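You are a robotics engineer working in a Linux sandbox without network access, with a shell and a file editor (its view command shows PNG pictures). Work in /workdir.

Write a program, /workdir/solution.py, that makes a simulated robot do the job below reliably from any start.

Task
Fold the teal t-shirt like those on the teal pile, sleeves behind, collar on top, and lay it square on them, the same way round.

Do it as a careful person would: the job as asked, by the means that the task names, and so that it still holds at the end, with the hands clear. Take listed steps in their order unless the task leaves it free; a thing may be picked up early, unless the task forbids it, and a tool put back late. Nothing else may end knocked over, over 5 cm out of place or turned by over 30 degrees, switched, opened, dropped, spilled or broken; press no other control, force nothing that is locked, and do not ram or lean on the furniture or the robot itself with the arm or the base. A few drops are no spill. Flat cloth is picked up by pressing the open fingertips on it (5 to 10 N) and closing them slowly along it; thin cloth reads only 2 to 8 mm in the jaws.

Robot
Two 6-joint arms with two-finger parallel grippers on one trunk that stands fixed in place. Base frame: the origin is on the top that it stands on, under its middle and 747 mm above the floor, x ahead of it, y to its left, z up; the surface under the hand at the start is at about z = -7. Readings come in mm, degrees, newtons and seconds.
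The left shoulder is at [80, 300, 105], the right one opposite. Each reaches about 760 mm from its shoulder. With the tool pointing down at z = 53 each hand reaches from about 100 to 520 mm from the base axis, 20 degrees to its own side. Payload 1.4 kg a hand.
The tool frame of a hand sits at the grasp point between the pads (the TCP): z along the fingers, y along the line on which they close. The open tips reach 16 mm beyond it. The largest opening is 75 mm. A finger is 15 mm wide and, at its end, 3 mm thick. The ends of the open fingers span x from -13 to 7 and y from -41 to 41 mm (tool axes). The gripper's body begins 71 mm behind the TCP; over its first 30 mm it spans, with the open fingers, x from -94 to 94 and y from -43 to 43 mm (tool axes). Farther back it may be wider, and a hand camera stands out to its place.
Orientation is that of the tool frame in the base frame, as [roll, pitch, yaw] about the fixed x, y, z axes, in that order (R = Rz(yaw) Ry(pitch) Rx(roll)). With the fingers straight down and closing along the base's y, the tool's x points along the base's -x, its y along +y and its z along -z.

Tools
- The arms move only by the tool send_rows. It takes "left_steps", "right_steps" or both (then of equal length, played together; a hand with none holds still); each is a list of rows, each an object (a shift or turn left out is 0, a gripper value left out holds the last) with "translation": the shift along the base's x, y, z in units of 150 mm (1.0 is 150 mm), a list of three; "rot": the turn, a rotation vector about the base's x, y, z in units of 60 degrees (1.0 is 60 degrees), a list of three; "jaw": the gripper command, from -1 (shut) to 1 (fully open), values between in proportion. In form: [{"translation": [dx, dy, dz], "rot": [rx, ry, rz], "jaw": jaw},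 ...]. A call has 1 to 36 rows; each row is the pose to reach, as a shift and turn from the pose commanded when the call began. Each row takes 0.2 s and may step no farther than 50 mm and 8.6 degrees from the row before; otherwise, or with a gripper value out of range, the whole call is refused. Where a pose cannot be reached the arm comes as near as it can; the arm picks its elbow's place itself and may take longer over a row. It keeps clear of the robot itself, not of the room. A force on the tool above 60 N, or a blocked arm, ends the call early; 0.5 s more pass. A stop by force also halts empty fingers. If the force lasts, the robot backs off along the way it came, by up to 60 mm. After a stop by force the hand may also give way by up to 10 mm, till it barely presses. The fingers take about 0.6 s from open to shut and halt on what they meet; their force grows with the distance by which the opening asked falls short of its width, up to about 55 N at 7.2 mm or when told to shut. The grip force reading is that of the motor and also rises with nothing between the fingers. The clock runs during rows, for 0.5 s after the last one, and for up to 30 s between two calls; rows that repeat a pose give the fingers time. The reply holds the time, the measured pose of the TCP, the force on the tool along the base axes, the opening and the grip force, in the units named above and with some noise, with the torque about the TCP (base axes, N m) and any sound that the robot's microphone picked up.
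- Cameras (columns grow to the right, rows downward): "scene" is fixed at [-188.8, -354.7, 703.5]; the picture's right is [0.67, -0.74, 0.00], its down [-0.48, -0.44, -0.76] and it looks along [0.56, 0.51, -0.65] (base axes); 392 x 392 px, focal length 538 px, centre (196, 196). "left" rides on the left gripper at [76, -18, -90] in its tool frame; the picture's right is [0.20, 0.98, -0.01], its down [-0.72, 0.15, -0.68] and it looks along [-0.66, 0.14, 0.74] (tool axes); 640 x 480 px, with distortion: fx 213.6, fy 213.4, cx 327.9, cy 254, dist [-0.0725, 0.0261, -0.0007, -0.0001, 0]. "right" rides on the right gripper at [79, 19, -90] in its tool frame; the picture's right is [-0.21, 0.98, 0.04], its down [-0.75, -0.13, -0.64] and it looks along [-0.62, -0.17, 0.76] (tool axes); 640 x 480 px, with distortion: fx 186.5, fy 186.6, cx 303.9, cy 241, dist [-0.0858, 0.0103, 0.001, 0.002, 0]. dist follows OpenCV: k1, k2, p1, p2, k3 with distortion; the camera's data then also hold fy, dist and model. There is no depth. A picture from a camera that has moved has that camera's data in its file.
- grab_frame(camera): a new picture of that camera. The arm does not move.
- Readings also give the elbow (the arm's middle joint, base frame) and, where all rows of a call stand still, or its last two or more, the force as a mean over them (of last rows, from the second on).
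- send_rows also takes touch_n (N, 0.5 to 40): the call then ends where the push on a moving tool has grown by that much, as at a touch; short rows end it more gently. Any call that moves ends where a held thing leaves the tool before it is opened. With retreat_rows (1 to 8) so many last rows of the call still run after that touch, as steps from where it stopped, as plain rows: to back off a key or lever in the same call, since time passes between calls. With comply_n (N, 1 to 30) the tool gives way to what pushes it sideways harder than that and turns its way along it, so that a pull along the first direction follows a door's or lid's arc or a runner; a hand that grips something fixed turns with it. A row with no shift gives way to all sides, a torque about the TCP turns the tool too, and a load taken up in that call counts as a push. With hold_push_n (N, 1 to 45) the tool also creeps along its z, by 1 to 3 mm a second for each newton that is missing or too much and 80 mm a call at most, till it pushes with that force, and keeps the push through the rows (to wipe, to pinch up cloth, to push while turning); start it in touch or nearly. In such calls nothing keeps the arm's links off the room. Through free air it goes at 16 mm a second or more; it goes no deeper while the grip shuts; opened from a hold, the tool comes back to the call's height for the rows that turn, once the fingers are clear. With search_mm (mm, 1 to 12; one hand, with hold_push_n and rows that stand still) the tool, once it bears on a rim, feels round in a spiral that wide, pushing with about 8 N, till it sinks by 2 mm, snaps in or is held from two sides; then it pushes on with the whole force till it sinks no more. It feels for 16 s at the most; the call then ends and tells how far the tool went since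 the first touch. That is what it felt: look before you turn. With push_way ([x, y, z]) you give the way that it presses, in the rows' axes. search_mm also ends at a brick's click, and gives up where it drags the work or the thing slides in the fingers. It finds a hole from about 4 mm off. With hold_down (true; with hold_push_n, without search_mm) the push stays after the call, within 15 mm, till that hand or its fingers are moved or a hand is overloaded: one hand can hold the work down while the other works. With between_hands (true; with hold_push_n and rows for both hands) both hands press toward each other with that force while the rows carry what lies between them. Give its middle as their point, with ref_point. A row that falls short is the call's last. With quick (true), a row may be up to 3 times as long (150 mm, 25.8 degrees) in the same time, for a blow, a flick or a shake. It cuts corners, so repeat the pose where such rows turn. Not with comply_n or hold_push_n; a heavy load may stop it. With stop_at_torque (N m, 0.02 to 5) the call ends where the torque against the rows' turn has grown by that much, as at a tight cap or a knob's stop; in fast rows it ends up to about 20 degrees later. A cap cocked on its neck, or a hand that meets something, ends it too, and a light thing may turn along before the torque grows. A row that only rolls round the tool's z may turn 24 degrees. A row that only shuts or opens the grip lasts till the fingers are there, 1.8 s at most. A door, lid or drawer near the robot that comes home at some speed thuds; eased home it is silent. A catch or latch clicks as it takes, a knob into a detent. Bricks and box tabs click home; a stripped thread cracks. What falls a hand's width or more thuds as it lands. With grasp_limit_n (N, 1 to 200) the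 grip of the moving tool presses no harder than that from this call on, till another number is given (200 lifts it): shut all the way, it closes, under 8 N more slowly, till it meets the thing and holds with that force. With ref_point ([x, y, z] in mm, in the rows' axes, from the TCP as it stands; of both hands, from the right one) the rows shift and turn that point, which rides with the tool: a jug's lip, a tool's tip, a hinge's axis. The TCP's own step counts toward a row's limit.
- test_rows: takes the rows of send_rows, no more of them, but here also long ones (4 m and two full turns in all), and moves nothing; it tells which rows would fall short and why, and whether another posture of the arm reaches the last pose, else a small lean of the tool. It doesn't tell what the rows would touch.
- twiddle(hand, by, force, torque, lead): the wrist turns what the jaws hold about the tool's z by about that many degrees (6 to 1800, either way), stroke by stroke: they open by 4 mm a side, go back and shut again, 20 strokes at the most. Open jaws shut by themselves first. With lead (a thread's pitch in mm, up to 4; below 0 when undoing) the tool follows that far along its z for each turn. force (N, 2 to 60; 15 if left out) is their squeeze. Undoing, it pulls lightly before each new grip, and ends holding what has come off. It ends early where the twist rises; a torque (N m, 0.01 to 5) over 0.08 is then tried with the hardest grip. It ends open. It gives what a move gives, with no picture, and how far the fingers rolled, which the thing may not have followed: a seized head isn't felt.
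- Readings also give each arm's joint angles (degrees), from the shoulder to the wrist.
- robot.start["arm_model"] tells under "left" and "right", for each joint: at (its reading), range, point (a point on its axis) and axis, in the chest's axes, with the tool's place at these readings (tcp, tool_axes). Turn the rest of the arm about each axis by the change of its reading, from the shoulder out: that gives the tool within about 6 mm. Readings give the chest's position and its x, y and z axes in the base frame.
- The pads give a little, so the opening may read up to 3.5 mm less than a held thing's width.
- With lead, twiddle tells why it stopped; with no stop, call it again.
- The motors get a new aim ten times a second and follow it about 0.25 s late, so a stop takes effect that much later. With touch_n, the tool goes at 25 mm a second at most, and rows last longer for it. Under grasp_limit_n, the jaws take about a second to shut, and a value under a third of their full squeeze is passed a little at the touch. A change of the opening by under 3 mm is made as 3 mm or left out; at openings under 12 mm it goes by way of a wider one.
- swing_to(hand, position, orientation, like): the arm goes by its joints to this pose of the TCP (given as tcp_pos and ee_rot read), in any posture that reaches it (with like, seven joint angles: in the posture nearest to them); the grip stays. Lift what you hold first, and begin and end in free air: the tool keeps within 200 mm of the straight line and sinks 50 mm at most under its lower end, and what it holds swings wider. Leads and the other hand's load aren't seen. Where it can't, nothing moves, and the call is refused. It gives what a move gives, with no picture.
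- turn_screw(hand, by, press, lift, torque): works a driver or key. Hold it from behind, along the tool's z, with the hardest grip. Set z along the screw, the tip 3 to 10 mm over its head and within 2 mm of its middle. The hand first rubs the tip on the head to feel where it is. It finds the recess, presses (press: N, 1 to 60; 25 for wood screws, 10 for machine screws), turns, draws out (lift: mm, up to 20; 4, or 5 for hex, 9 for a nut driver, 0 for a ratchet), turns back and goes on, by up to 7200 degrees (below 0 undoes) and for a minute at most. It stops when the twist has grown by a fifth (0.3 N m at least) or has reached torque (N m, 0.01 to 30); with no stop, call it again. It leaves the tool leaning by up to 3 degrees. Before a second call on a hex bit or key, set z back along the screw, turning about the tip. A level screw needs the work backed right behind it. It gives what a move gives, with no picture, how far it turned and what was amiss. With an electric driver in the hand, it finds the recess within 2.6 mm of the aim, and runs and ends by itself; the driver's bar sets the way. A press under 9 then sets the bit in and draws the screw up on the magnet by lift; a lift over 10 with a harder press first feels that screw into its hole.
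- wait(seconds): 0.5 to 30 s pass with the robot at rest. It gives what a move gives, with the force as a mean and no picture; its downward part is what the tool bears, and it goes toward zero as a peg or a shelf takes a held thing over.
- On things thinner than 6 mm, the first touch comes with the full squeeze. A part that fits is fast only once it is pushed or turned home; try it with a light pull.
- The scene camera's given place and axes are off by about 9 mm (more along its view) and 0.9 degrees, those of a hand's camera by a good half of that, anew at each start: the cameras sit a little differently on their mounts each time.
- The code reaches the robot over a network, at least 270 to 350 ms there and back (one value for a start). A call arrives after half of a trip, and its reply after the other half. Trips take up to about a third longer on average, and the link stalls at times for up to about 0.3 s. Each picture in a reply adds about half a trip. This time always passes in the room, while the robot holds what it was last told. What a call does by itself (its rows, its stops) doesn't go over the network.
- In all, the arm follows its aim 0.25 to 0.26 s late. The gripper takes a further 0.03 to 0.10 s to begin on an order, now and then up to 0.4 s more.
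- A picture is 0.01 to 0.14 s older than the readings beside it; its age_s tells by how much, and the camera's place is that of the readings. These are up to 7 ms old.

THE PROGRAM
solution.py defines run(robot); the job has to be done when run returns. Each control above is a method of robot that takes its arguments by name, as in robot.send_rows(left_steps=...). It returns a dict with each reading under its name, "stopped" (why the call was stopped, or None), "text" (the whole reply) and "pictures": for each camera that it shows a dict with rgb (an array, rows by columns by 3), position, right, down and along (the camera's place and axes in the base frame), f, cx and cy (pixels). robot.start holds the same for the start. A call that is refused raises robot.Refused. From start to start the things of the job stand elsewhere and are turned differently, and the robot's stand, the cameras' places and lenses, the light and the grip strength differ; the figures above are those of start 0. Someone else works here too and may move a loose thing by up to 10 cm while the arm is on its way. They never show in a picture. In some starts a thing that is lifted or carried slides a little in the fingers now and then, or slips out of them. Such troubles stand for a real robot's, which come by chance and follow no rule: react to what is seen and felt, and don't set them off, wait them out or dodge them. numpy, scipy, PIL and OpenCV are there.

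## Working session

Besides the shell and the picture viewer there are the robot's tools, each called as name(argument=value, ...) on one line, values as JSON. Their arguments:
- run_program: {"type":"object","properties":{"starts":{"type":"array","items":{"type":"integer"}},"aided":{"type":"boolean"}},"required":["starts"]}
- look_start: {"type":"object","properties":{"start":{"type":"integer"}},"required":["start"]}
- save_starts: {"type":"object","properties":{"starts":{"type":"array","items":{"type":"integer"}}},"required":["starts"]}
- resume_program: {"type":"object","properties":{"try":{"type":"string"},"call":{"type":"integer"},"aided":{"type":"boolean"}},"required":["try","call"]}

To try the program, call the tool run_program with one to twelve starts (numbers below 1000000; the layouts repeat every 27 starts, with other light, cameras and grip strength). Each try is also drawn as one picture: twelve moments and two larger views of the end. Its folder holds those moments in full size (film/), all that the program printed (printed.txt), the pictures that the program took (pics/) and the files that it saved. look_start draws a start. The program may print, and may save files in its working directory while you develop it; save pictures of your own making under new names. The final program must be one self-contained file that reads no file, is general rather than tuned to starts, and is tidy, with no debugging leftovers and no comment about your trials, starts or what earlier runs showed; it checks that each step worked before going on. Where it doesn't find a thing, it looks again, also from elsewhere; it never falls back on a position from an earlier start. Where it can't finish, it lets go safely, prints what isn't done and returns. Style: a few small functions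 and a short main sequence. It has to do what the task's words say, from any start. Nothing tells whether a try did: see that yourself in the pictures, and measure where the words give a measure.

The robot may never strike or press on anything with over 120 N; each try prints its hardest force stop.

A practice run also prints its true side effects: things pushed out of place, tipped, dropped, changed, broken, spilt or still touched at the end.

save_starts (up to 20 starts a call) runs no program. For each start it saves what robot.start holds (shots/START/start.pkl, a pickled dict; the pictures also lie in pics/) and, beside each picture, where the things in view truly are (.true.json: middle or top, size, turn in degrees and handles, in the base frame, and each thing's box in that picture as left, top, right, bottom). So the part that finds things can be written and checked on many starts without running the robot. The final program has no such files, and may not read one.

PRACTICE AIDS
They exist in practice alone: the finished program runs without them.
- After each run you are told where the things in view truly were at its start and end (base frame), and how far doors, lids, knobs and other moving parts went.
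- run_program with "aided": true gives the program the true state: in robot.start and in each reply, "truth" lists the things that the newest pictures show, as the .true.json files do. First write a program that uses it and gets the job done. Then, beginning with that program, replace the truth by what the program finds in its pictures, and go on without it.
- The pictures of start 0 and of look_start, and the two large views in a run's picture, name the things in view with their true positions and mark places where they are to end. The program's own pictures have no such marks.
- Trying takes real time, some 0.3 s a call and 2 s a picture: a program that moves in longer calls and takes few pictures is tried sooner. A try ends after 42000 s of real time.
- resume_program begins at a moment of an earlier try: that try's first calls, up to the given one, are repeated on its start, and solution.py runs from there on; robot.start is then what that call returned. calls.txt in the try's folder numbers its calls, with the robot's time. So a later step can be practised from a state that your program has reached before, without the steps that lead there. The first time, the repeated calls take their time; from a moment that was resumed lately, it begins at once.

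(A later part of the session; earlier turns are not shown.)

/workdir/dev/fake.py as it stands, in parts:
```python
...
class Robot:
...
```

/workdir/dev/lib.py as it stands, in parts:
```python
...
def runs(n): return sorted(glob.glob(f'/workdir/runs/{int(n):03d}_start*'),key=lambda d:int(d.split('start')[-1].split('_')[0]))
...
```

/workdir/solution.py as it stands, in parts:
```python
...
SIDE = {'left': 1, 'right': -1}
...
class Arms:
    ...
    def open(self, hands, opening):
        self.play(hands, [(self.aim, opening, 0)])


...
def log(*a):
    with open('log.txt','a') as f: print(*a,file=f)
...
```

View /workdir/dev/m.png

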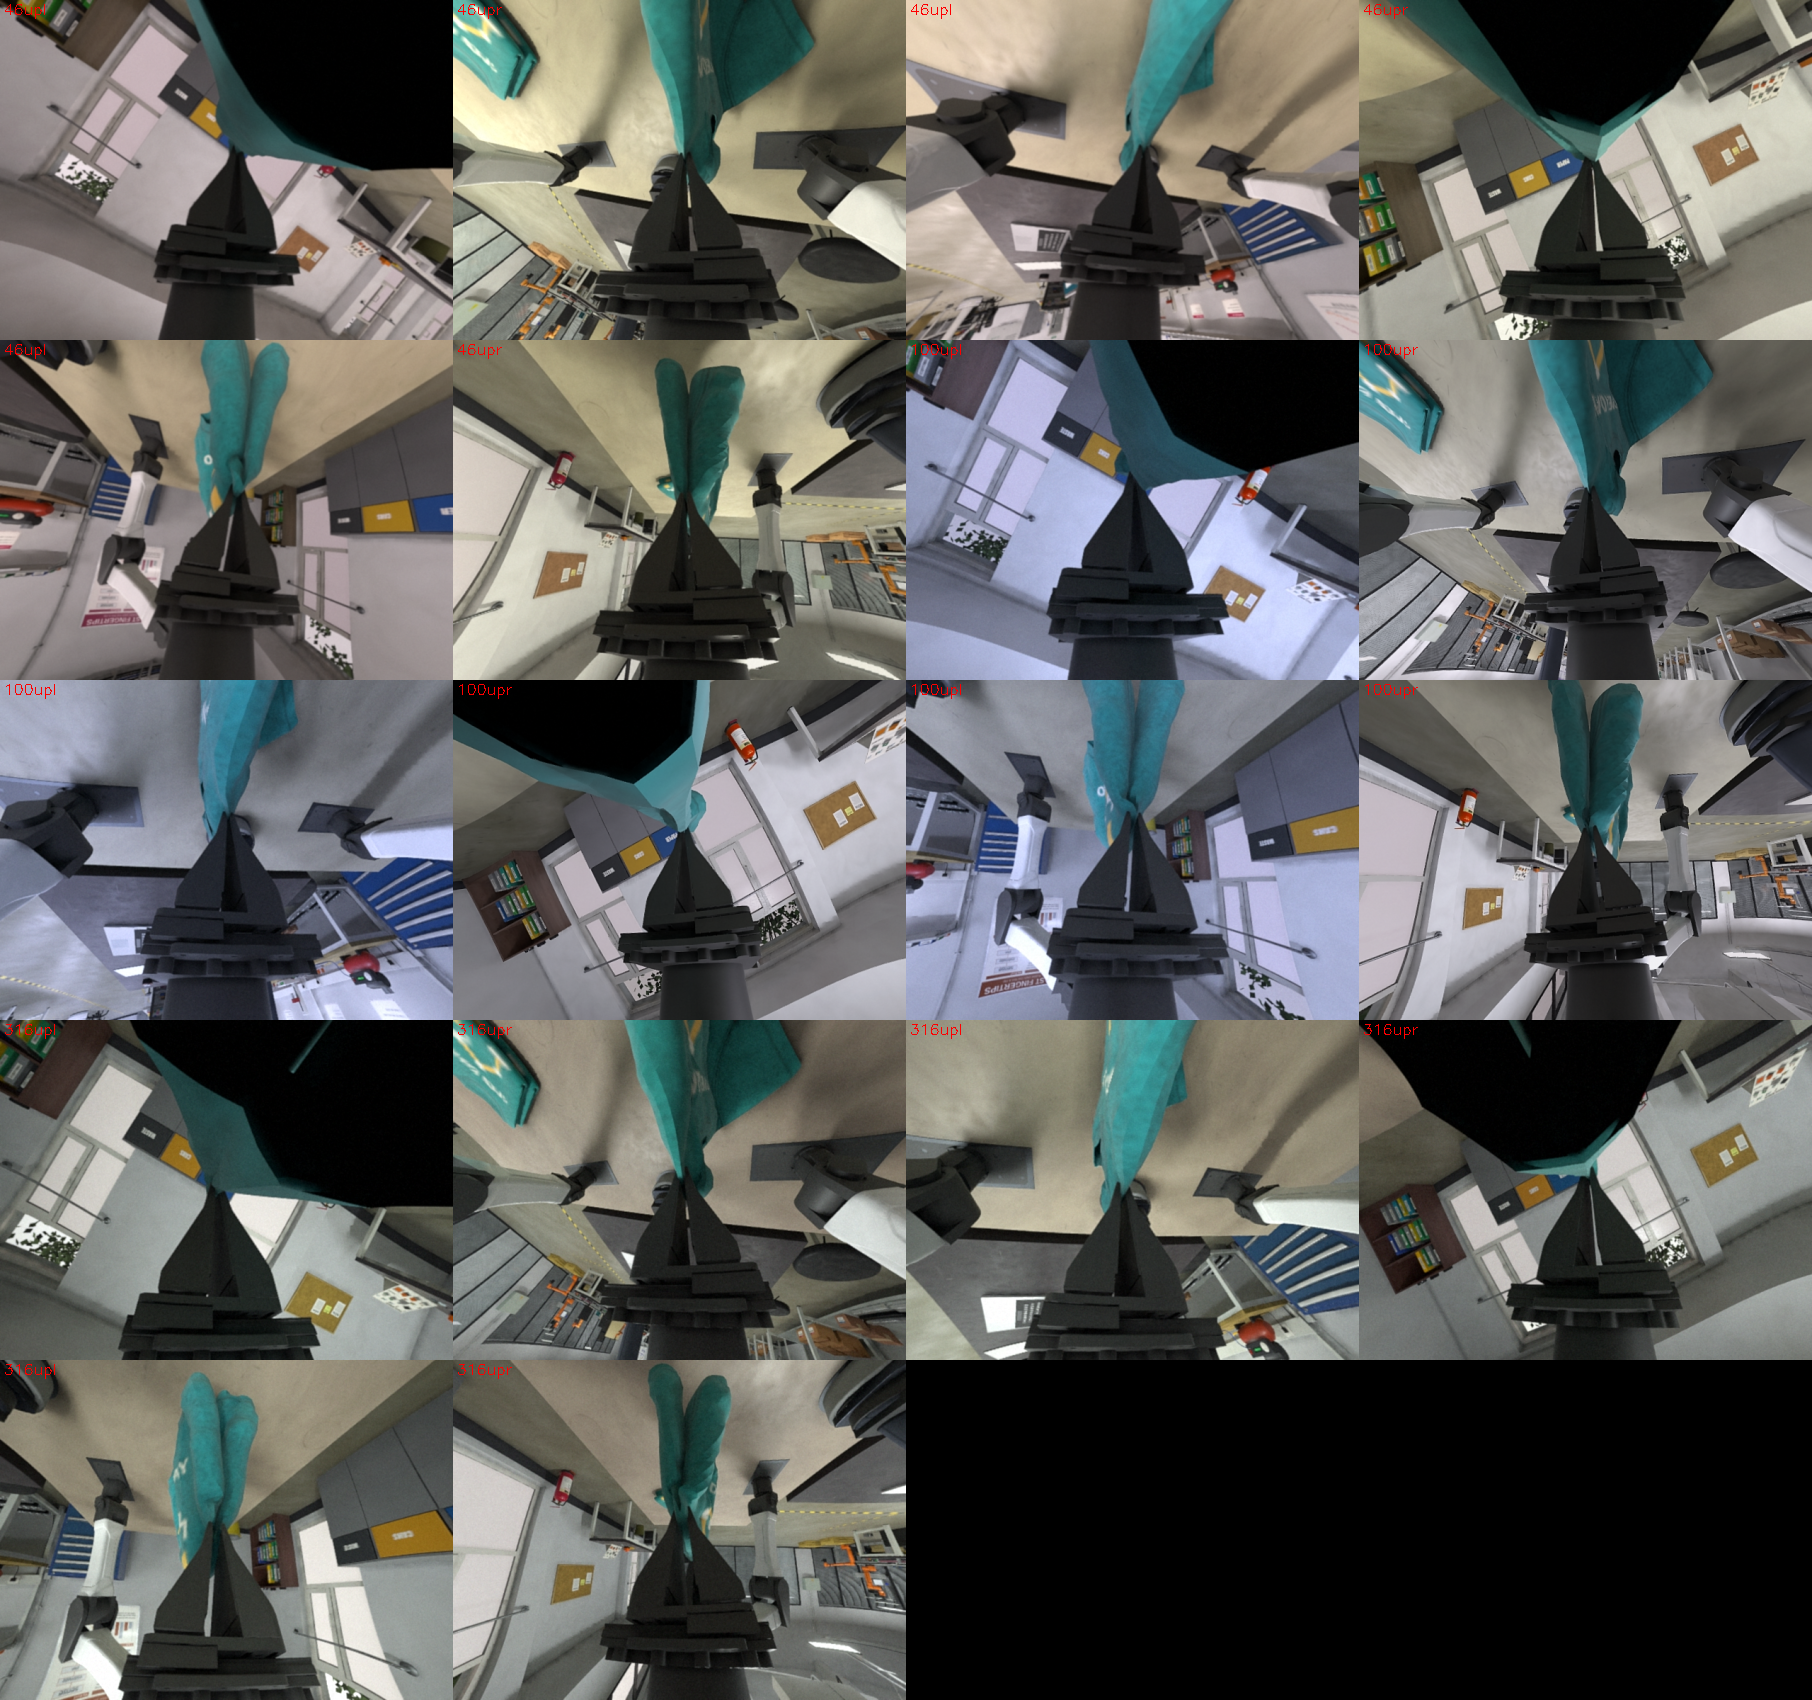

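```bash
cd /workdir; cat > dev/t11.py <<'E'
import sys; sys.argv=sys.argv[:1]
exec(open('/workdir/dev/fake.py').read())
import re
names='upper elbow fore wrist j5 body cam fing'.split(); out=[]
for d in runs(11):
    i=int(d.split('start')[-1]); L=[l for l in open(d+'/log.txt') if '!!STOP' in l and 'other arm' in l]
    g={}; exec(open(d+'/solution.py').read(),g); r=Robot(i); R=[]; hk=r.hook
    Robot.hook=lambda s,a,rows:(R.append(rows),setattr(s,'Q',rows[-1]),1/(s.t<85))
    g['run'](r); Q=np.vstack(R)[:,:12]
    C={h:g['chain'](h,Q[:,6*j:6*j+6]) for j,h in enumerate(SIDE)}
    D=g['apart'](C['left'][2],C['right'][2])-g['RADII']-g['RADII'][:,None]
    if not L: k,a,b=np.unravel_index(D.argmin(),D.shape); print(i,'free',round(D.min()),names[a//4],a%4,names[b//4],b%4,Q[k].round())
    for l in L[:2]:
        P=[np.array(x.split(),float) for x in re.findall(r'\| [lr] \[([^]]*)\]',l)]
        k=sum(np.linalg.norm(C[h][0]+14*C[h][1][:,:,2]-p,axis=1) for h,p in zip(SIDE,P)).argmin()
        a,b=np.unravel_index(D[k].argmin(),D[k].shape); print(i,'hit',round(D[k].min()),names[a//4],a%4,names[b//4],b%4,Q[k].round())
s=pickle.load(open('/workdir/shots/0/start.pkl','rb')); print([(j['range'],j['point'],j['axis']) for j in s['arm_model']['left']['joints']] if 'joints' in s['arm_model']['left'] else s['arm_model']['left'])
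E
python3 dev/t11.py | sed 's/\.0//g'
```

```text
crash
0 hit 44 elbow 1 j5 3 [  32   57   27   72  104   28   72   16   91   69   98   74]
0 hit 48 upper 3 j5 3 [  31   59   27   72  101   28   71   17   96   65   96   72]
crash
1 hit 43 elbow 1 j5 3 [ 24  53  31  83  95  29  69  23  81  74  93  72]
1 hit 102 upper 3 j5 3 [ 17  63  32  74  53  25  64  19  96  70  79  61]
crash
2 free 46 upper 1 j5 3 [ 25  64  27  69  96  20  83  31  88  61  97 -95]
crash
3 hit 51 elbow 2 j5 3 [  36   63   28   65  136   22   68    7  104   57  106   55]
3 hit 51 elbow 2 j5 3 [  36   63   28   65  136   22   68    7  104   57  106   55]
crash
4 hit 111 upper 3 j5 3 [ 18  61  32  72  58  29  64  16  97  71  82  58]
crash
6 hit 134 upper 3 cam 3 [  28   51   30   85  115   38   82    2  100   76   92 -113]
6 hit 103 fore 1 cam 3 [  43   67   28   75  151   29   81   -8  125   58   98 -113]
crash
7 hit 67 upper 3 j5 3 [ 26  62  28  71  72  29  65  16  98  66  84  69]
7 hit 111 j5 3 upper 2 [ 84  18  89  76  87 -97  22  55  28  79  82  28]
crash
8 hit 89 upper 3 j5 3 [ 21  57  29  77  80  33  65  17  92  74  84  56]
8 hit 55 upper 3 j5 3 [  26   55   28   78  102   36   67   19   88   75   84   56]
crash
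10 free 42 body 3 body 3 [ 29  34  65  65  72 -52  25  42  52  78  68 -73]
crash
14 free 43 j5 3 upper 1 [ 79  36  79  63  97 -95  14  68  28  57  54  20]
crash
17 hit 90 elbow 1 j5 3 [ 20  65  29  71  53  24  67  18  96  66  85  70]
17 hit 90 elbow 1 j5 3 [ 20  65  29  71  53  24  67  18  96  66  85  70]
crash
23 hit 82 elbow 1 j5 3 [  25   62   28   68   74   30   66   14  101   63   91   68]
{'at': [0.68, 25.19, 0, 76.71, 78.93, 89.28, 19], 'range': [[-148, 173], [-88, 118], [0, 0], [2, 175], [-88, 88], [2, 178], [-118, 118]], 'point': [[60, 300, -40.9], [80, 299.7, 0], [80, 299.7, 0], [192.4, 298.4, 238.9], [444.4, 295.4, 247.1], [482.9, 295, 172.6], [442.9, 295, 137.9]], 'axis': [[0, 0, -1], [0119, 0.9999, 0], [0, 0, 0], [0119, 0.9999, 0], [0119, 0.9999, 0], [0.9998, -0119, -0144], [0145, 0124, 0.9998]], 'slides': [False, False, False, False, False, False, False], 'tcp': [397, 293.1, 7.5], 'tool_axes': [[-0.9999, -0072, 0146], [-0074, 0.9999, -0123], [-0145, -0124, -0.9998]]}
```

```bash
cd /workdir; cat > dev/t11.py <<'E'
import sys; sys.argv=sys.argv[:1]
exec(open('/workdir/dev/fake.py').read())
names='upper elbow fore wrist j5 body cam fing'.split()
for i,row in [(0,4),(1,5),(23,5),(4,6),(7,5),(17,6),(2,0),(10,0),(14,0),(3,0),(6,0),(8,0)]:
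    g={'print':lambda *a,**k:0}; exec(open(f'/workdir/runs/011_start{i}/solution.py').read(),g); r=Robot(i); R=[]
    Robot.hook=lambda s,a,rows:(R.append(np.vstack([a.sent,rows[:,:12]])),setattr(s,'Q',rows[-1]),1/(s.t<35))
    g['run'](r)
    Q=[Q for Q in R if g['chain']('left',Q[0,:6])[0][2]<30<g['chain']('left',Q[-1,:6])[0][2]][0]
    C={h:g['chain'](h,Q[:,6*j:6*j+6])[2] for j,h in enumerate(SIDE)}
    D=lambda a,b:(g['apart'](a,b)-g['RADII']-g['RADII'][:,None]).min((1,2)).round().astype(int)[:9]
    print(i,row,'both',D(C['left'],C['right']),'L vs R0',D(C['left'],C['right'][:1]),'R vs L0',D(C['left'][:1],C['right']),round(Q[0,11]))
E
python3 dev/t11.py
```

```text
0 4 both [ 52  48  49  53  53  64  66  64  61] L vs R0 [ 52  51  52  46  40  35  31  28  23] R vs L0 [  52   53   59   70   77   98  120  138  159] 68
1 5 both [ 50  49  53  48  53  55  49  54  61] L vs R0 [ 50  45  43  37  32  29  19  16  12] R vs L0 [  50   56   65   73   83   87   98  120  146] 73
23 5 both [ 49  49  46  49  51  54  55  57  57] L vs R0 [ 49  47  46  45  41  37  32  28  25] R vs L0 [  49   51   54   63   72   81   88  109  129] 73
4 6 both [ 49  48  52  50  52  55  59  65  70] L vs R0 [ 49  45  44  37  32  26  21  17  13] R vs L0 [  49   55   64   76   85   96  105  128  154] 70
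7 5 both [ 50  49  49  49  49  54  49  48  46] L vs R0 [ 50  45  44  38  35  33  32  31  24] R vs L0 [ 50  56  64  72  74  78  74  71  93] 81
17 6 both [ 50  48  53  48  52  44  44  51  45] L vs R0 [ 50  45  43  37  31  31  31  33  21] R vs L0 [ 50  56  66  73  85  78  73  72  91] 81
2 0 both [ 48  48  49  49  54  67  76  78  81] L vs R0 [ 48  47  46  45  41  37  34  31  28] R vs L0 [  48   49   56   63   76   96  118  137  151] -96
10 0 both [ 54  61  57  58  62  72  84  78  77] L vs R0 [ 54  52  52  47  43  39  36  33  25] R vs L0 [  54   65   69   80   92  112  134  151  171] 62
14 0 both [  48   64   74   81   90  102  109  114  120] L vs R0 [ 48  45  44  41  35  29  24  19  14] R vs L0 [  48   68   84  103  122  142  165  185  203] -113
3 0 both [  47   58   64   71   80   92  101  105  111] L vs R0 [ 47  44  42  38  34  31  27  24  21] R vs L0 [  47   64   76   93  112  133  155  177  196] -110
6 0 both [ 56  56  61  69  71  73  79  90  98] L vs R0 [ 56  55  53  46  41  35  29  23  19] R vs L0 [  56   59   68   81   98  112  130  152  171] 58
8 0 both [ 50  49  53  57  57  55  60  71  76] L vs R0 [ 50  45  43  37  30  25  19  14  10] R vs L0 [  50   56   65   79   95  101  113  133  157] 67
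```

```bash
cd /workdir && ls dev dev/old runs | head -150
```

```text
dev:
arm.py
col.py
dbg.py
e.py
fake.py
guard.py
key.py
kin.py
lib.py
m.png
m2.png
mk.sh
mont.py
mot.py
old
t1.py
t10.py
t11.py
t2.py
t3.py
t4.py
t5.py
t6.py
t7.py
t8.py
t9.py
v1.py
v2.py
vis.py

dev/old:
col.py
e.py
mot.py

runs:
002_start1
004_start0
005_start0
006_start0
006_start1
006_start12
006_start16
006_start18
006_start2
006_start3
006_start4
006_start5
006_start6
006_start7
006_start9
008_start100
008_start127
008_start154
008_start181
008_start19
008_start208
008_start235
008_start262
008_start289
008_start316
008_start46
008_start73
009_start100
009_start181
009_start19
009_start208
009_start289
009_start316
009_start46
009_start73
010_start0
010_start1
010_start10
010_start14
010_start17
010_start2
010_start23
010_start3
010_start4
010_start6
010_start7
010_start8
011_start0
011_start1
011_start10
011_start14
011_start17
011_start2
011_start23
011_start3
011_start4
011_start6
011_start7
011_start8
```

```bash
cd /workdir/dev && cat arm.py
```

```text
"""Fold the teal t-shirt like those on the pile and lay it square on them (mm, degrees, newtons)."""
from itertools import product

import cv2
import numpy as np
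from scipy import ndimage
from scipy.optimize import least_squares
from scipy.spatial.transform import Rotation

# ---------------------------------------------------------------- the arms

HANDS = ('left', 'right')
SIDE = {'left': 1, 'right': -1}
UP = np.array([0.0, 0.0, 1.0])
TIP = 14.0                                                  # from the TCP to where the fingers touch
LOWEST = np.array([-143, -83, 28, -83, 8, -113.0])          # joint ranges, less a margin
HIGHEST = np.array([168, 113, 165, 83, 172, 113.0])
PLAY = np.array([0.3, 0.85, 1.0, 1.0, 1.05, 1.15])          # how far friction holds each joint back
GAIN = np.array([80, 80, 80, 10, 10, 10.0])                 # joint stiffness, N m a radian
RADII = np.repeat([45, 45, 40, 40, 35, 45, 20, 20], 4)      # balls round the links, camera and fingers
MAST = np.array([[0, 0, z] for z in range(0, 700, 35)], float)
HOME = np.array([-25, 10, 97, 80, 33, 58.0])                # out of the way, camera looking down


def unit(v):
    return v / np.linalg.norm(v, axis=-1, keepdims=True)


def heading(degrees):
    a = np.radians(degrees)
    return np.stack([np.cos(a), np.sin(a), 0 * a], -1)


def foot(hand):
    return np.array([60.0, 300.0 * SIDE[hand], 0.0])


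def chain(hand, q):
    """TCP, tool axes and the balls that wrap the arm, for joint angles q (one set or rows of them)."""
    q1, q2, q3, q4, q5, q6 = np.moveaxis(q, -1, 0)
    s = -SIDE[hand]
    out = heading(s * q1)

    def way(pitch):
        return heading(pitch)[..., 1:2] * out + heading(pitch)[..., :1] * UP

    axes = (Rotation.from_euler('ZY', np.stack([s * q1, q2 + q3 + q4], -1), degrees=True)
            * Rotation.from_euler('XZ', np.stack([s * (q5 - 90), s * q6], -1), degrees=True)).as_matrix()
    shoulder = foot(hand) + 105 * UP + 20 * out
    elbow = shoulder + 264 * way(q2)
    crank = elbow + 60 * way(q2 + q3 - 90)
    wrist = elbow + 252.2 * way(q2 + q3 - 13.76)
    palm = wrist + 73.9 * way(q2 + q3 + q4)
    tcp = palm + axes @ [44, 0, 166.3]
    links = [(shoulder, elbow), (elbow, crank), (crank, wrist), (wrist, palm),
             (palm, palm + 50 * way(q2 + q3 + q4 - 90)), (palm, tcp + axes @ [-44, 0, -90]),
             (tcp + axes @ [0, 0, -120], tcp + axes @ [80, 17 * s, -92]), (tcp + axes @ [-30, 0, -60], tcp)]
    return tcp, axes, np.stack([a + (b - a) * t for a, b in links for t in (0, 1 / 3, 2 / 3, 1)], -2)


def apart(a, b):
    return np.linalg.norm(a[..., :, None, :] - b[..., None, :, :], axis=-1)


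def crowding(balls):
    """By how much each ball is too near the other arm, the mast, its own arm's root or the table."""
    near = [50 - (apart(balls['left'], balls['right']) - RADII).min(-1) + RADII]
    for hand, b in balls.items():
        root = np.concatenate([b[:, :4], b[:, :1] * [1, 1, 0.3]], 1)
        near += [55 - apart(b, MAST).min(-1) + RADII,
                 75 - apart(b[:, 20:], root).min(-1) + RADII[20:],
                 12 - b[:, :28, 2] + RADII[:28]]
    return np.maximum(np.hstack(near), 0)


def misfit(Q, goals, before):
    """Residuals of rows of both arms' joint angles; a goal is a fingertip place and a line to close along."""
    parts, balls = [0.01 * (Q - before)], {}
    for hand, q in zip(HANDS, (Q[:, :6], Q[:, 6:])):
        tcp, axes, balls[hand] = chain(hand, q)
        parts.append(2 * (q - np.clip(q, LOWEST, HIGHEST)))
        if hand in goals:
            place, line = goals[hand]
            closing = axes[:, :, 1] * np.sign(axes[0, :, 1] @ line + 1e-9)
            parts += [tcp + TIP * axes[:, :, 2] - place, (closing - line) * [14, 14, 40],
                      5 * (axes[:, :, 2] + unit(UP - line * line[2]))]
    return np.hstack(parts + [0.3 * crowding(balls)])


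def posture(goals, before, rounds=12):
    """Joint angles of both arms, near those before, that meet the goals best, and their cost."""
    free = np.eye(12)[np.repeat([hand in goals for hand in HANDS], 6)]
    Q = before
    for _ in range(rounds):
        r = misfit(np.vstack([Q, Q + 0.05 * free]), goals, before)
        J = (r[1:] - r[0]) / 0.05
        steps = [np.linalg.solve(J @ J.T + damp * np.eye(len(J)), -J @ r[0]) for damp in (0.003, 0.03, 0.3, 3, 30)]
        trials = Q + np.vstack(steps + [0.3 * steps[0], 0.3 * steps[2], 0 * steps[0]]) @ free
        costs = (misfit(trials, goals, before) ** 2).sum(1)
        Q = trials[costs.argmin()]
        if costs[-1] - costs.min() < 0.02:
            break
    return Q, costs.min()


def best_posture(stations):
    """The posture at the first of the stations from which the arms get through all of them best."""
    options = []
    for rolls in product((-80, 80), repeat=len(stations[0])):
        seed = {hand: HOME for hand in HANDS}
        for (hand, (place, _)), roll in zip(stations[0].items(), rolls):
            x, y, _ = place - foot(hand)
            far = np.hypot(x, y) / 500
            seed[hand] = [-SIDE[hand] * np.degrees(np.arctan2(y, x)), 70 * far - 30, 150 - 80 * far, 55, 90, roll]
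        way = [posture(stations[0], np.hstack([seed[hand] for hand in HANDS]), 60)]
        for goals in stations[1:]:
            way.append(posture(goals, way[-1][0], 30))
        options.append((way[0][0], sum(cost for _, cost in way)))
    return min(options, key=lambda option: option[1])


class Trouble(Exception):
    """A step did not work."""


class Arms:
    """Moves both arms along joint paths, making up for friction and sag."""

    def __init__(self, robot):
        self.robot, self.reading = robot, robot.start
        self.jaws = np.array([self.gap(hand) for hand in HANDS])
        self.slack, self.trim = np.zeros(12), np.zeros(12)
        self.aim = self.sent = self.angles()

    def angles(self):
        return np.hstack([np.delete(self.reading[hand + '_joint angles'], 2) for hand in HANDS])

    def gap(self, hand):
        return self.reading[hand + '_finger_gap']

    def tool(self, hand, Q=None):
        return chain(hand, (self.aim if Q is None else Q)[..., 6 * HANDS.index(hand):][..., :6])

    def tip(self, hand, Q=None):
        tcp, axes, _ = self.tool(hand, Q)
        return tcp + TIP * axes[..., 2]

    def strides(self, a, b, mm, degrees):
        """Into how many rows the way between two postures has to be cut."""
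        need = 1
        for hand in HANDS:
            tcp, axes, _ = self.tool(hand, np.linspace(a, b, 7))
            turns = Rotation.from_matrix(axes[1:] @ axes[:-1].transpose(0, 2, 1)).magnitude()
            need = max(need, 6 * np.linalg.norm(np.diff(tcp, axis=0), axis=1).max() / mm,
                       6 * np.degrees(turns.max()) / degrees)
        return int(np.ceil(need))

    def lean(self, hands, newtons):
        """The joint offsets that make the fingertips press down with that force."""
        probes = self.aim + np.vstack([np.zeros(12), 0.1 * np.eye(12)])
        heights = sum(self.tip(hand, probes)[:, 2] for hand in hands) / 1000
        return -np.degrees(newtons * (heights[1:] - heights[0]) / np.radians(0.1) / np.tile(GAIN, 2))

    def play(self, hands, knots, pace=40, rest=0):
        """Goes through knots of (posture, opening or None, push), then rests for so many rows."""
        moving = np.array([hand in hands for hand in HANDS])
        rows = [np.r_[self.sent, self.jaws]]
        for Q, opening, push in knots:
            jaws = self.jaws if opening is None else np.where(moving, opening, self.jaws)
            count = self.strides(self.aim, Q, pace, 7)
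            for row in np.linspace(np.r_[self.aim, self.jaws], np.r_[Q, jaws], count + 1)[1:]:
                self.slack = np.clip(self.slack + np.clip(2 * (row[:12] - self.aim), -1, 1),
                                     -np.tile(PLAY, 2), np.tile(PLAY, 2))
                self.aim, self.jaws = row[:12], row[12:]
                order = np.clip(self.aim + self.slack + self.trim + self.lean(hands, push),
                                np.tile(LOWEST, 2) - 4.5, np.tile(HIGHEST, 2) + 4.5)
                order = np.where(np.repeat(moving, 6), order, self.sent)
                count = self.strides(rows[-1][:12], order, 48, 8.3)
                rows += list(np.linspace(rows[-1], np.r_[order, self.jaws], count + 1)[1:])
        rows = np.array(rows[1:] + rows[-1:] * rest)
        for first in range(0, len(rows), 36):
            self.send(hands, rows[first:first + 36])

    def send(self, hands, rows):
        steps = {}
        for hand in hands:
            tcp, axes, _ = self.tool(hand, np.vstack([self.sent, rows[:, :12]]))
            turns = Rotation.from_matrix(axes[1:] @ axes[0].T).as_rotvec(degrees=True) / 60
            jaws = np.clip(rows[:, 12 + HANDS.index(hand)] / 37.5 - 1, -1, 1)
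            steps[hand + '_steps'] = [{'translation': shift.tolist(), 'rot': turn.tolist(), 'jaw': float(jaw)}
                                      for shift, turn, jaw in zip((tcp[1:] - tcp[0]) / 150, turns, jaws)]
        self.reading = self.robot.send_rows(**steps)
        self.sent = rows[-1, :12]
        if self.reading['stopped'] or 'out of reach' in self.reading['text']:
            self.aim = self.sent = np.where(np.repeat([hand in hands for hand in HANDS], 6), self.angles(), self.sent)
            raise Trouble('a move was cut short')

    def travel(self, Q, opening=None, rest=0):
        """To a posture through free air: both arms at once, or one after the other where that is safer."""
        def legs(order):
            done = np.cumsum([np.repeat([hand in hands for hand in HANDS], 6) for hands in order], 0)
            return [self.aim] + [np.where(mask, Q, self.aim) for mask in done]

        def risk(order):
            way = np.vstack([np.linspace(a, b, 16)[1:] for a, b in zip(legs(order), legs(order)[1:])])
            return np.sort(crowding({hand: self.tool(hand, way)[2] for hand in HANDS}).max(1))[-4:].sum()

        hands = [hand for hand, change in zip(HANDS, (Q - self.aim).reshape(2, 6)) if abs(change).max() > 0.1]
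        if hands:
            order = min([hands], [[hand] for hand in hands], [[hand] for hand in hands[::-1]], key=risk)
            self.trim[np.repeat([hand in hands for hand in HANDS], 6)] = 0
            for group, stop in zip(order, legs(order)[1:]):
                self.play(group, [(stop, opening, 0)], rest=rest)

    def follow(self, stations, pace=25, opening=None, push=0, rest=0):
        """The fingertips go straight from station to station, and press down at the last if asked."""
        here = {hand: (self.tip(hand), self.tool(hand)[1][:, 1]) for hand in stations[0]}
        knots, Q = [], self.aim
        for goals in stations:
            count = int(max(np.linalg.norm(goals[hand][0] - here[hand][0]) for hand in goals) / pace) + 1
            for t in np.arange(1, count + 1) / count:
                Q = posture({hand: ((1 - t) * here[hand][0] + t * place,
                                    unit((1 - t) * here[hand][1] * np.sign(here[hand][1] @ line) + t * line))
                             for hand, (place, line) in goals.items()}, Q)[0]
                knots.append((Q, opening, 0))
            here = goals
        knots += [(Q, opening, push / 2), (Q, opening, push)] if push else []
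        self.play(list(here), knots, 1.2 * pace, rest)

    def take_out_sag(self, hands):
        self.trim += (self.aim - self.angles()) * np.repeat([hand in hands for hand in HANDS], 6)

    def open(self, hands, opening):
        self.play(hands, [(self.aim, opening, 0)])
```

```bash
cd /workdir/dev && cat e.py key.py dbg.py guard.py mk.sh
```

```text
SOFT=True
def axes(ang): return heading(ang),heading(ang+90)
def frame(t,use):
    M=np.array([(0,-166.5),(0,166.5),(-346,252),(-346,-252),(-434.5,0)])[use]
    P=np.array(t['own_corners']+[t['neck']])[use,:2]
    a,c=M-M.mean(0),P-P.mean(0); ang=np.degrees(np.arctan2((a[:,0]*c[:,1]-a[:,1]*c[:,0]).sum(),(a*c).sum()))
    eu,ev=axes(ang)
    return np.r_[P.mean(0),Z]-eu*M[:,0].mean()-ev*M[:,1].mean(),eu,ev,ang
def flat(p): return np.r_[p[:2],Z]
def raised(line,deg): return line*np.cos(np.radians(deg))+UP*np.sin(np.radians(deg))
def shifted(goals,by): return {h:(p+by,l) for h,(p,l) in goals.items()}
def away(b,tag):
    b.travel(np.r_[HOME,HOME],0,1); b.show('away',()); return b.pics(tag,'right','scene')
def pinch(b,options,gap,force,pic=False):
    """options: lists of stations, the first is the pinch"""
    plans=[best_posture([shifted(o[0],90*UP),o[0],o[0]]+o[1:]) for o in options]; k=int(np.argmin([c for _,c in plans])); g=options[k][0]
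    log('plan',k,[round(c) for _,c in plans])
    at=lambda w:{h:(p+UP*abs(l[2])*w/2,l) for h,(p,l) in g.items()}
    b.travel(plans[k][0],gap)
    b.follow([shifted(at(gap),32*UP)],20,rest=1); b.show('hover',g); b.take_out_sag(g)
    b.follow([shifted(at(gap),3*UP)],12,push=force); b.show('press',g)
    if pic: b.pics('press',*g)
    W=np.linspace(gap,0,int(gap/8)+3)[1:]
    b.play(g,[(posture(shifted(at(w),3*UP),b.aim)[0] if any(l[2] for _,l in g.values()) else b.aim,w,force+.5*(i%2)) for i,w in enumerate(W)],rest=2); b.show('shut',g)
    if pic: b.pics('shut',*g)
    return k
def side(b,fr,sg,lean,H=183,W=95):
    o,eu,ev,ang=fr; inw=-sg*ev
    def way(hh,hs): return lambda s,z,t=4,lean=0:{hh:(o+(t-20)*eu+inw*(s-W)+UP*z,raised(inw,lean)),hs:(o-(400+t)*eu+inw*(s-W)+UP*z,inw)}
    ways=[way(*HANDS),way(*HANDS[::-1])]
    at=ways[pinch(b,[[at(0,0,0),at(H-12,H),at(-8,10,4,lean)] for at in ways],38,4.5)]
    b.follow([at(10,30),at(H-12,H)]); b.show('up')
    b.follow([at(155,158),at(118,136),at(72,68,4,lean),at(30,46,4,lean),at(-4,11,4,lean)],20); b.show('laid')
    b.open(HANDS,25); b.follow([at(-32,22,4,lean),at(-36,95)])
    return away(b,'side')
def across(b,c,ang,v,gap,keys):
    eu,ev=axes(ang)
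    at=lambda s,z,t=4:{h:(c+eu*s+UP*z+SIDE[h]*(v+t)*ev,eu) for h in HANDS}
    pinch(b,[[at(0,3,0)]+[at(*p) for p in keys]],gap,6)
    return lambda P,**kw:b.follow([at(*p) for p in P],**kw)
def carry(b,neck,ang,pile,lean):
    eu,ev=axes(ang); c=neck+38*eu; pu,pv=axes(pile[3]); far=np.array(pile[:3])+pu*112
    at=lambda s,z,v,lean:{h:(c+eu*s+UP*z+SIDE[h]*v*ev,raised(-SIDE[h]*ev,lean)) for h in HANDS}
    on=lambda s,z,v=80:{h:(far+pu*s+UP*z+SIDE[h]*v*pv,raised(-SIDE[h]*pv,15 if h=='left' else 55)) for h in HANDS}
    pinch(b,[[at(0,0,86,lean),at(110,265,80,25),on(0,220),on(-178,26)]],60,7,True)
    b.follow([at(10,36,82,lean),at(130,176,80,25),at(110,265,80,25)]); b.show('up'); b.pics('carry')
    b.follow([on(0,222)],rest=4); b.show('over'); b.take_out_sag(HANDS); b.pics('over')
    b.follow([on(0,168),on(-40,143),on(-178,28)],18); b.show('laid'); b.pics('laid')
    b.open(HANDS,55); b.follow([on(-178,40,125),on(-178,100,135)])
def mid(b,neck,ang,pile,lean):
    eu,ev=axes(ang); c=neck+26*eu; h='left'; pu,pv=axes(pile[3]); far=np.array(pile[:3])+pu*112
    at=lambda s,z,lean:{h:(c+eu*s+UP*z,raised(eu,lean))}
    on=lambda s,z,lean:{h:(far+pu*s+UP*z,raised(pu,lean))}
    pinch(b,[[at(0,0,lean),at(120,265,35),on(0,220,35),on(-185,28,25)]],72,7,True)
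    b.follow([at(10,36,lean),at(140,176,30),at(120,265,35)],rest=3); b.show('up',[h]); b.pics('carry')
    b.follow([on(0,222,35)],rest=4); b.show('over',[h]); b.take_out_sag([h]); b.pics('over')
    b.follow([on(0,170,30),on(-40,145,30),on(-183,28,25)],18); b.show('laid',[h]); b.pics('laid')
    b.open([h],70); b.follow([on(-218,45,25),on(-228,100,25)])
def drag(b,neck,ang,pile,lean):
    eu,ev=axes(ang); c=neck+95*eu+80*ev; h='left'; pu,pv=axes(pile[3]); goal=np.array(pile[:3])+pv*68
    at=lambda z,lean:{h:(c+UP*z,raised(-ev,lean))}
    on=lambda s,z:{h:(goal+pv*s+UP*z,raised(-pv,25))}
    pinch(b,[[at(0,lean),on(-190,62),on(0,28)]],65,7,True)
    b.follow([at(32,lean),on(-190,62)]); b.show('up',[h]); b.take_out_sag([h]); b.pics('carry')
    b.follow([on(-90,62)]); b.pics('over')
    b.follow([on(-20,48),on(0,28)],18); b.show('laid',[h]); b.pics('laid')
    b.open([h],70); b.follow([on(35,45),on(45,100)])
def run(robot):
    global Z
    k=layout(robot); b=Arms(robot)
    how,move,lean2,lean={0:('a',carry,8,25),1:('b',carry,8,40),2:('b',carry,16,25),17:('c',carry,12,40),
      3:('b',mid,8,25),6:('b',mid,8,40),8:('c',mid,8,25),14:('a',mid,8,40),
      7:('b',drag,8,25),10:('b',drag,14,40),23:('c',drag,8,25),4:('b',mid,14,40)}.get(k,('b',mid,8,25))
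    log('variant',k,how,move.__name__,lean2,lean); pile=PILES[k]
    t=away(b,'start'); Z=t['centre'][2]
    t=side(b,frame(t,[0,1,2,3,4]),1,lean); fr=frame(t,[0,3,4])
    t=side(b,fr,-1,lean)
    _,eu,ev,ang=fr; o=flat(t['neck'])+434.5*eu
    if how=='a':
        go=across(b,o-410*eu,ang,72,45,[(240,426),(420,190),(225,24)])
        go([(10,31),(270,316),(240,426),(210,426)],rest=4); b.show('up'); b.pics('half')
        go([(200,400),(245,376),(420,191)],pace=20); b.pics('half2','scene'); go([(380,166),(225,24)],pace=20); b.show('laid'); b.open(HANDS,45); go([(220,95)])
    else:
        d=100 if how=='b' else 85
        go=across(b,o-d*eu,ang,68,45,[(-d,d)])
        go([(-10,31),(5-d,d+8)]); b.show('up'); b.pics('tuck','scene')
        go([(8-d,d-6),(52-d,d-26),(8,12)],pace=20); b.show('laid'); b.open(HANDS,28); go([(35,24),(35,95)])
        t=away(b,'tucked'); o=flat(t['neck'])+434.5*eu
        if how=='b':
            f=410-d; go=across(b,o-410*eu,ang,72,45,[(f-30,f-29),(f+209-d,186),(f-d+18,24)])
            go([(10,31),(f-30,f-29)]); b.show('up'); b.pics('half')
            go([(f+209-d,186)],pace=20); b.pics('half2','scene'); go([(f+174-d,164),(f-d+18,24)],pace=20); b.show('laid'); b.open(HANDS,45); go([(f-d+13,95)])
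        else:
            r=214-d; go=across(b,o-214*eu,ang,68,45,[(r,r),(2*r,16)])
            go([(5,31),(r*.3,r*.72-14),(r*.65,r*.95-14),(r,r-14)],pace=20); b.show('up'); b.pics('half')
            go([(r*1.35,r*.85-14),(2*r-3,16)],pace=20); b.show('laid'); b.open(HANDS,28); go([(2*r+20,28),(2*r+10,95)])
    t=away(b,'packet')
    n=flat(t['neck'])
    if n[0]<200: n=n+230*eu
    move(b,n,ang,pile,lean2)
    b.travel(np.r_[-15,-22,92,68,105,-85,HOME],0,1); b.pics('end')
def layout(robot):
    K={(320, -64): 0, (385, 326): 0, (379, 332): 0, (304, -23): 1, (396, 403): 1, (391, 409): 1, (339, -9): 2, (429, 329): 2, (423, 336): 2, (359, 56): 3, (427, 486): 3, (419, 488): 3, (314, -7): 4, (325, 417): 4, (319, 423): 4, (296, 12): 5, (593, 205): 5, (593, 213): 5, (316, 39): 6, (374, 467): 6, (367, 472): 6, (301, -50): 7, (405, 359): 7, (398, 363): 7, (317, 21): 8, (435, 399): 8, (429, 405): 8, (392, -12): 9, (366, 433): 9, (357, 432): 9, (323, -27): 10, (398, 432): 10, (394, 439): 10, (323, -125): 11, (425, 239): 11, (418, 244): 11, (345, -71): 12, (404, 330): 12, (397, 334): 12, (301, -10): 13, (401, 341): 13, (395, 347): 13, (357, 45): 14, (394, 459): 14, (386, 462): 14, (299, -16): 15, (400, 391): 15, (392, 394): 15, (482, -331): 16, (261, 41): 16, (253, 39): 16, (301, -37): 17, (469, 267): 17, (463, 273): 17, (360, 69): 18, (472, 353): 18, (466, 358): 18, (327, -19): 19, (372, 412): 19, (375, 420): 19, (291, 18): 20, (344, 430): 20, (338, 435): 20, (289, -34): 21, (386, 398): 21, (378, 401): 21, (317, 49): 22, (332, 425): 22, (326, 431): 22, (324, -53): 23, (459, 393): 23, (454, 400): 23, (320, -9): 24, (413, 352): 24, (406, 356): 24, (303, 36): 25, (374, 369): 25, (366, 373): 25, (284, -21): 26, (416, 434): 26, (408, 431): 26}
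    return min((np.linalg.norm(np.subtract(c,t['centre'][:2])),i) for c,i in K.items() for t in robot.start['truth'])[1]
PILES={0: (379.0, 332.0, 33.0, -4.6), 1: (391.0, 409.0, 39.0, -11.1), 2: (423.0, 336.0, 33.0, -6.1), 3: (419.0, 488.0, 39.0, 25.5), 4: (319.0, 423.0, 36.0, -4.6), 5: (593.0, 213.0, 38.0, -50.6), 6: (367.0, 472.0, 33.0, 5.3), 7: (398.0, 363.0, 40.0, 13.7), 8: (429.0, 405.0, 34.0, 2.8), 9: (357.0, 432.0, 36.0, 48.3), 10: (394.0, 439.0, 37.0, -14.3), 11: (418.0, 244.0, 39.0, 8.3), 12: (397.0, 334.0, 35.0, 12.8), 13: (395.0, 347.0, 38.0, -2.2), 14: (386.0, 462.0, 33.0, 23.0), 15: (392.0, 394.0, 34.0, 16.2), 16: (253.0, 39.0, 34.0, 55.7), 17: (463.0, 273.0, 38.0, -2.7), 18: (466.0, 358.0, 36.0, 2.4), 19: (375.0, 420.0, 38.0, -70.3), 20: (338.0, 435.0, 38.0, 4.6), 21: (378.0, 401.0, 34.0, 20.1), 22: (326.0, 431.0, 33.0, -3.1), 23: (454.0, 400.0, 34.0, -11.4), 24: (406.0, 356.0, 31.0, 9.0), 25: (366.0, 373.0, 35.0, 14.6), 26: (408.0, 431.0, 37.0, 64.5)}


import time, pickle
np.set_printoptions(precision=1,suppress=True,linewidth=200)
T0=time.time(); LOG=[]
def log(*a):
    with open('log.txt','a') as f: print(*a,file=f)
def show(s,tag,hands=HANDS):
    r=s.reading
    log(tag,'real',round(time.time()-T0),'sim',r['clock'],r['stopped'] or '', *[l for l in r['text'].split('\n') if 'reach' in l or 'sound' in l or 'short' in l],
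        *[f"| {h[0]} {s.tip(h).round()} err {(s.tip(h,s.angles())-s.tip(h)).round()} Fz {r[h+'_contact_force'][2]} gap {r[h+'_finger_gap']}" for h in hands])
def pics(s,tag,*cams):
    e={'tag':tag,'r':{k:v for k,v in s.reading.items() if k!='pictures'},'pics':{}}; T=[]
    for c in cams or ('left','right','scene'):
        r=s.robot.grab_frame(camera=c); e['pics'][c]=r['pictures'][c]; T+=r.get('truth',[])
    e['truth']=T; LOG.append(e); pickle.dump(LOG,open('log.pkl','wb'))
    for t in T:
        if t['name']=='teal t-shirt':
            log('    truth',tag,'c',t['centre'],'top',t['top_z'],'own',t['own_corners'],'neck',t['neck']); return t
Arms.show=show; Arms.pics=pics
_send=Arms.send
def send(s,hands,rows):
    if hasattr(type(s.robot),'hook'): s.robot.hook(s,rows)
    try: _send(s,hands,rows)
    except Trouble:
        s.show('!!STOP')
        if not SOFT: raise
Arms.send=send; SOFT=False
_run=run
def run(robot):
    import traceback
    try: _run(robot)
    except Exception: log('!!CRASH',traceback.format_exc()); print('crash')
#!/bin/bash
cd /workdir/dev; cat "$@" > ../solution.py
```

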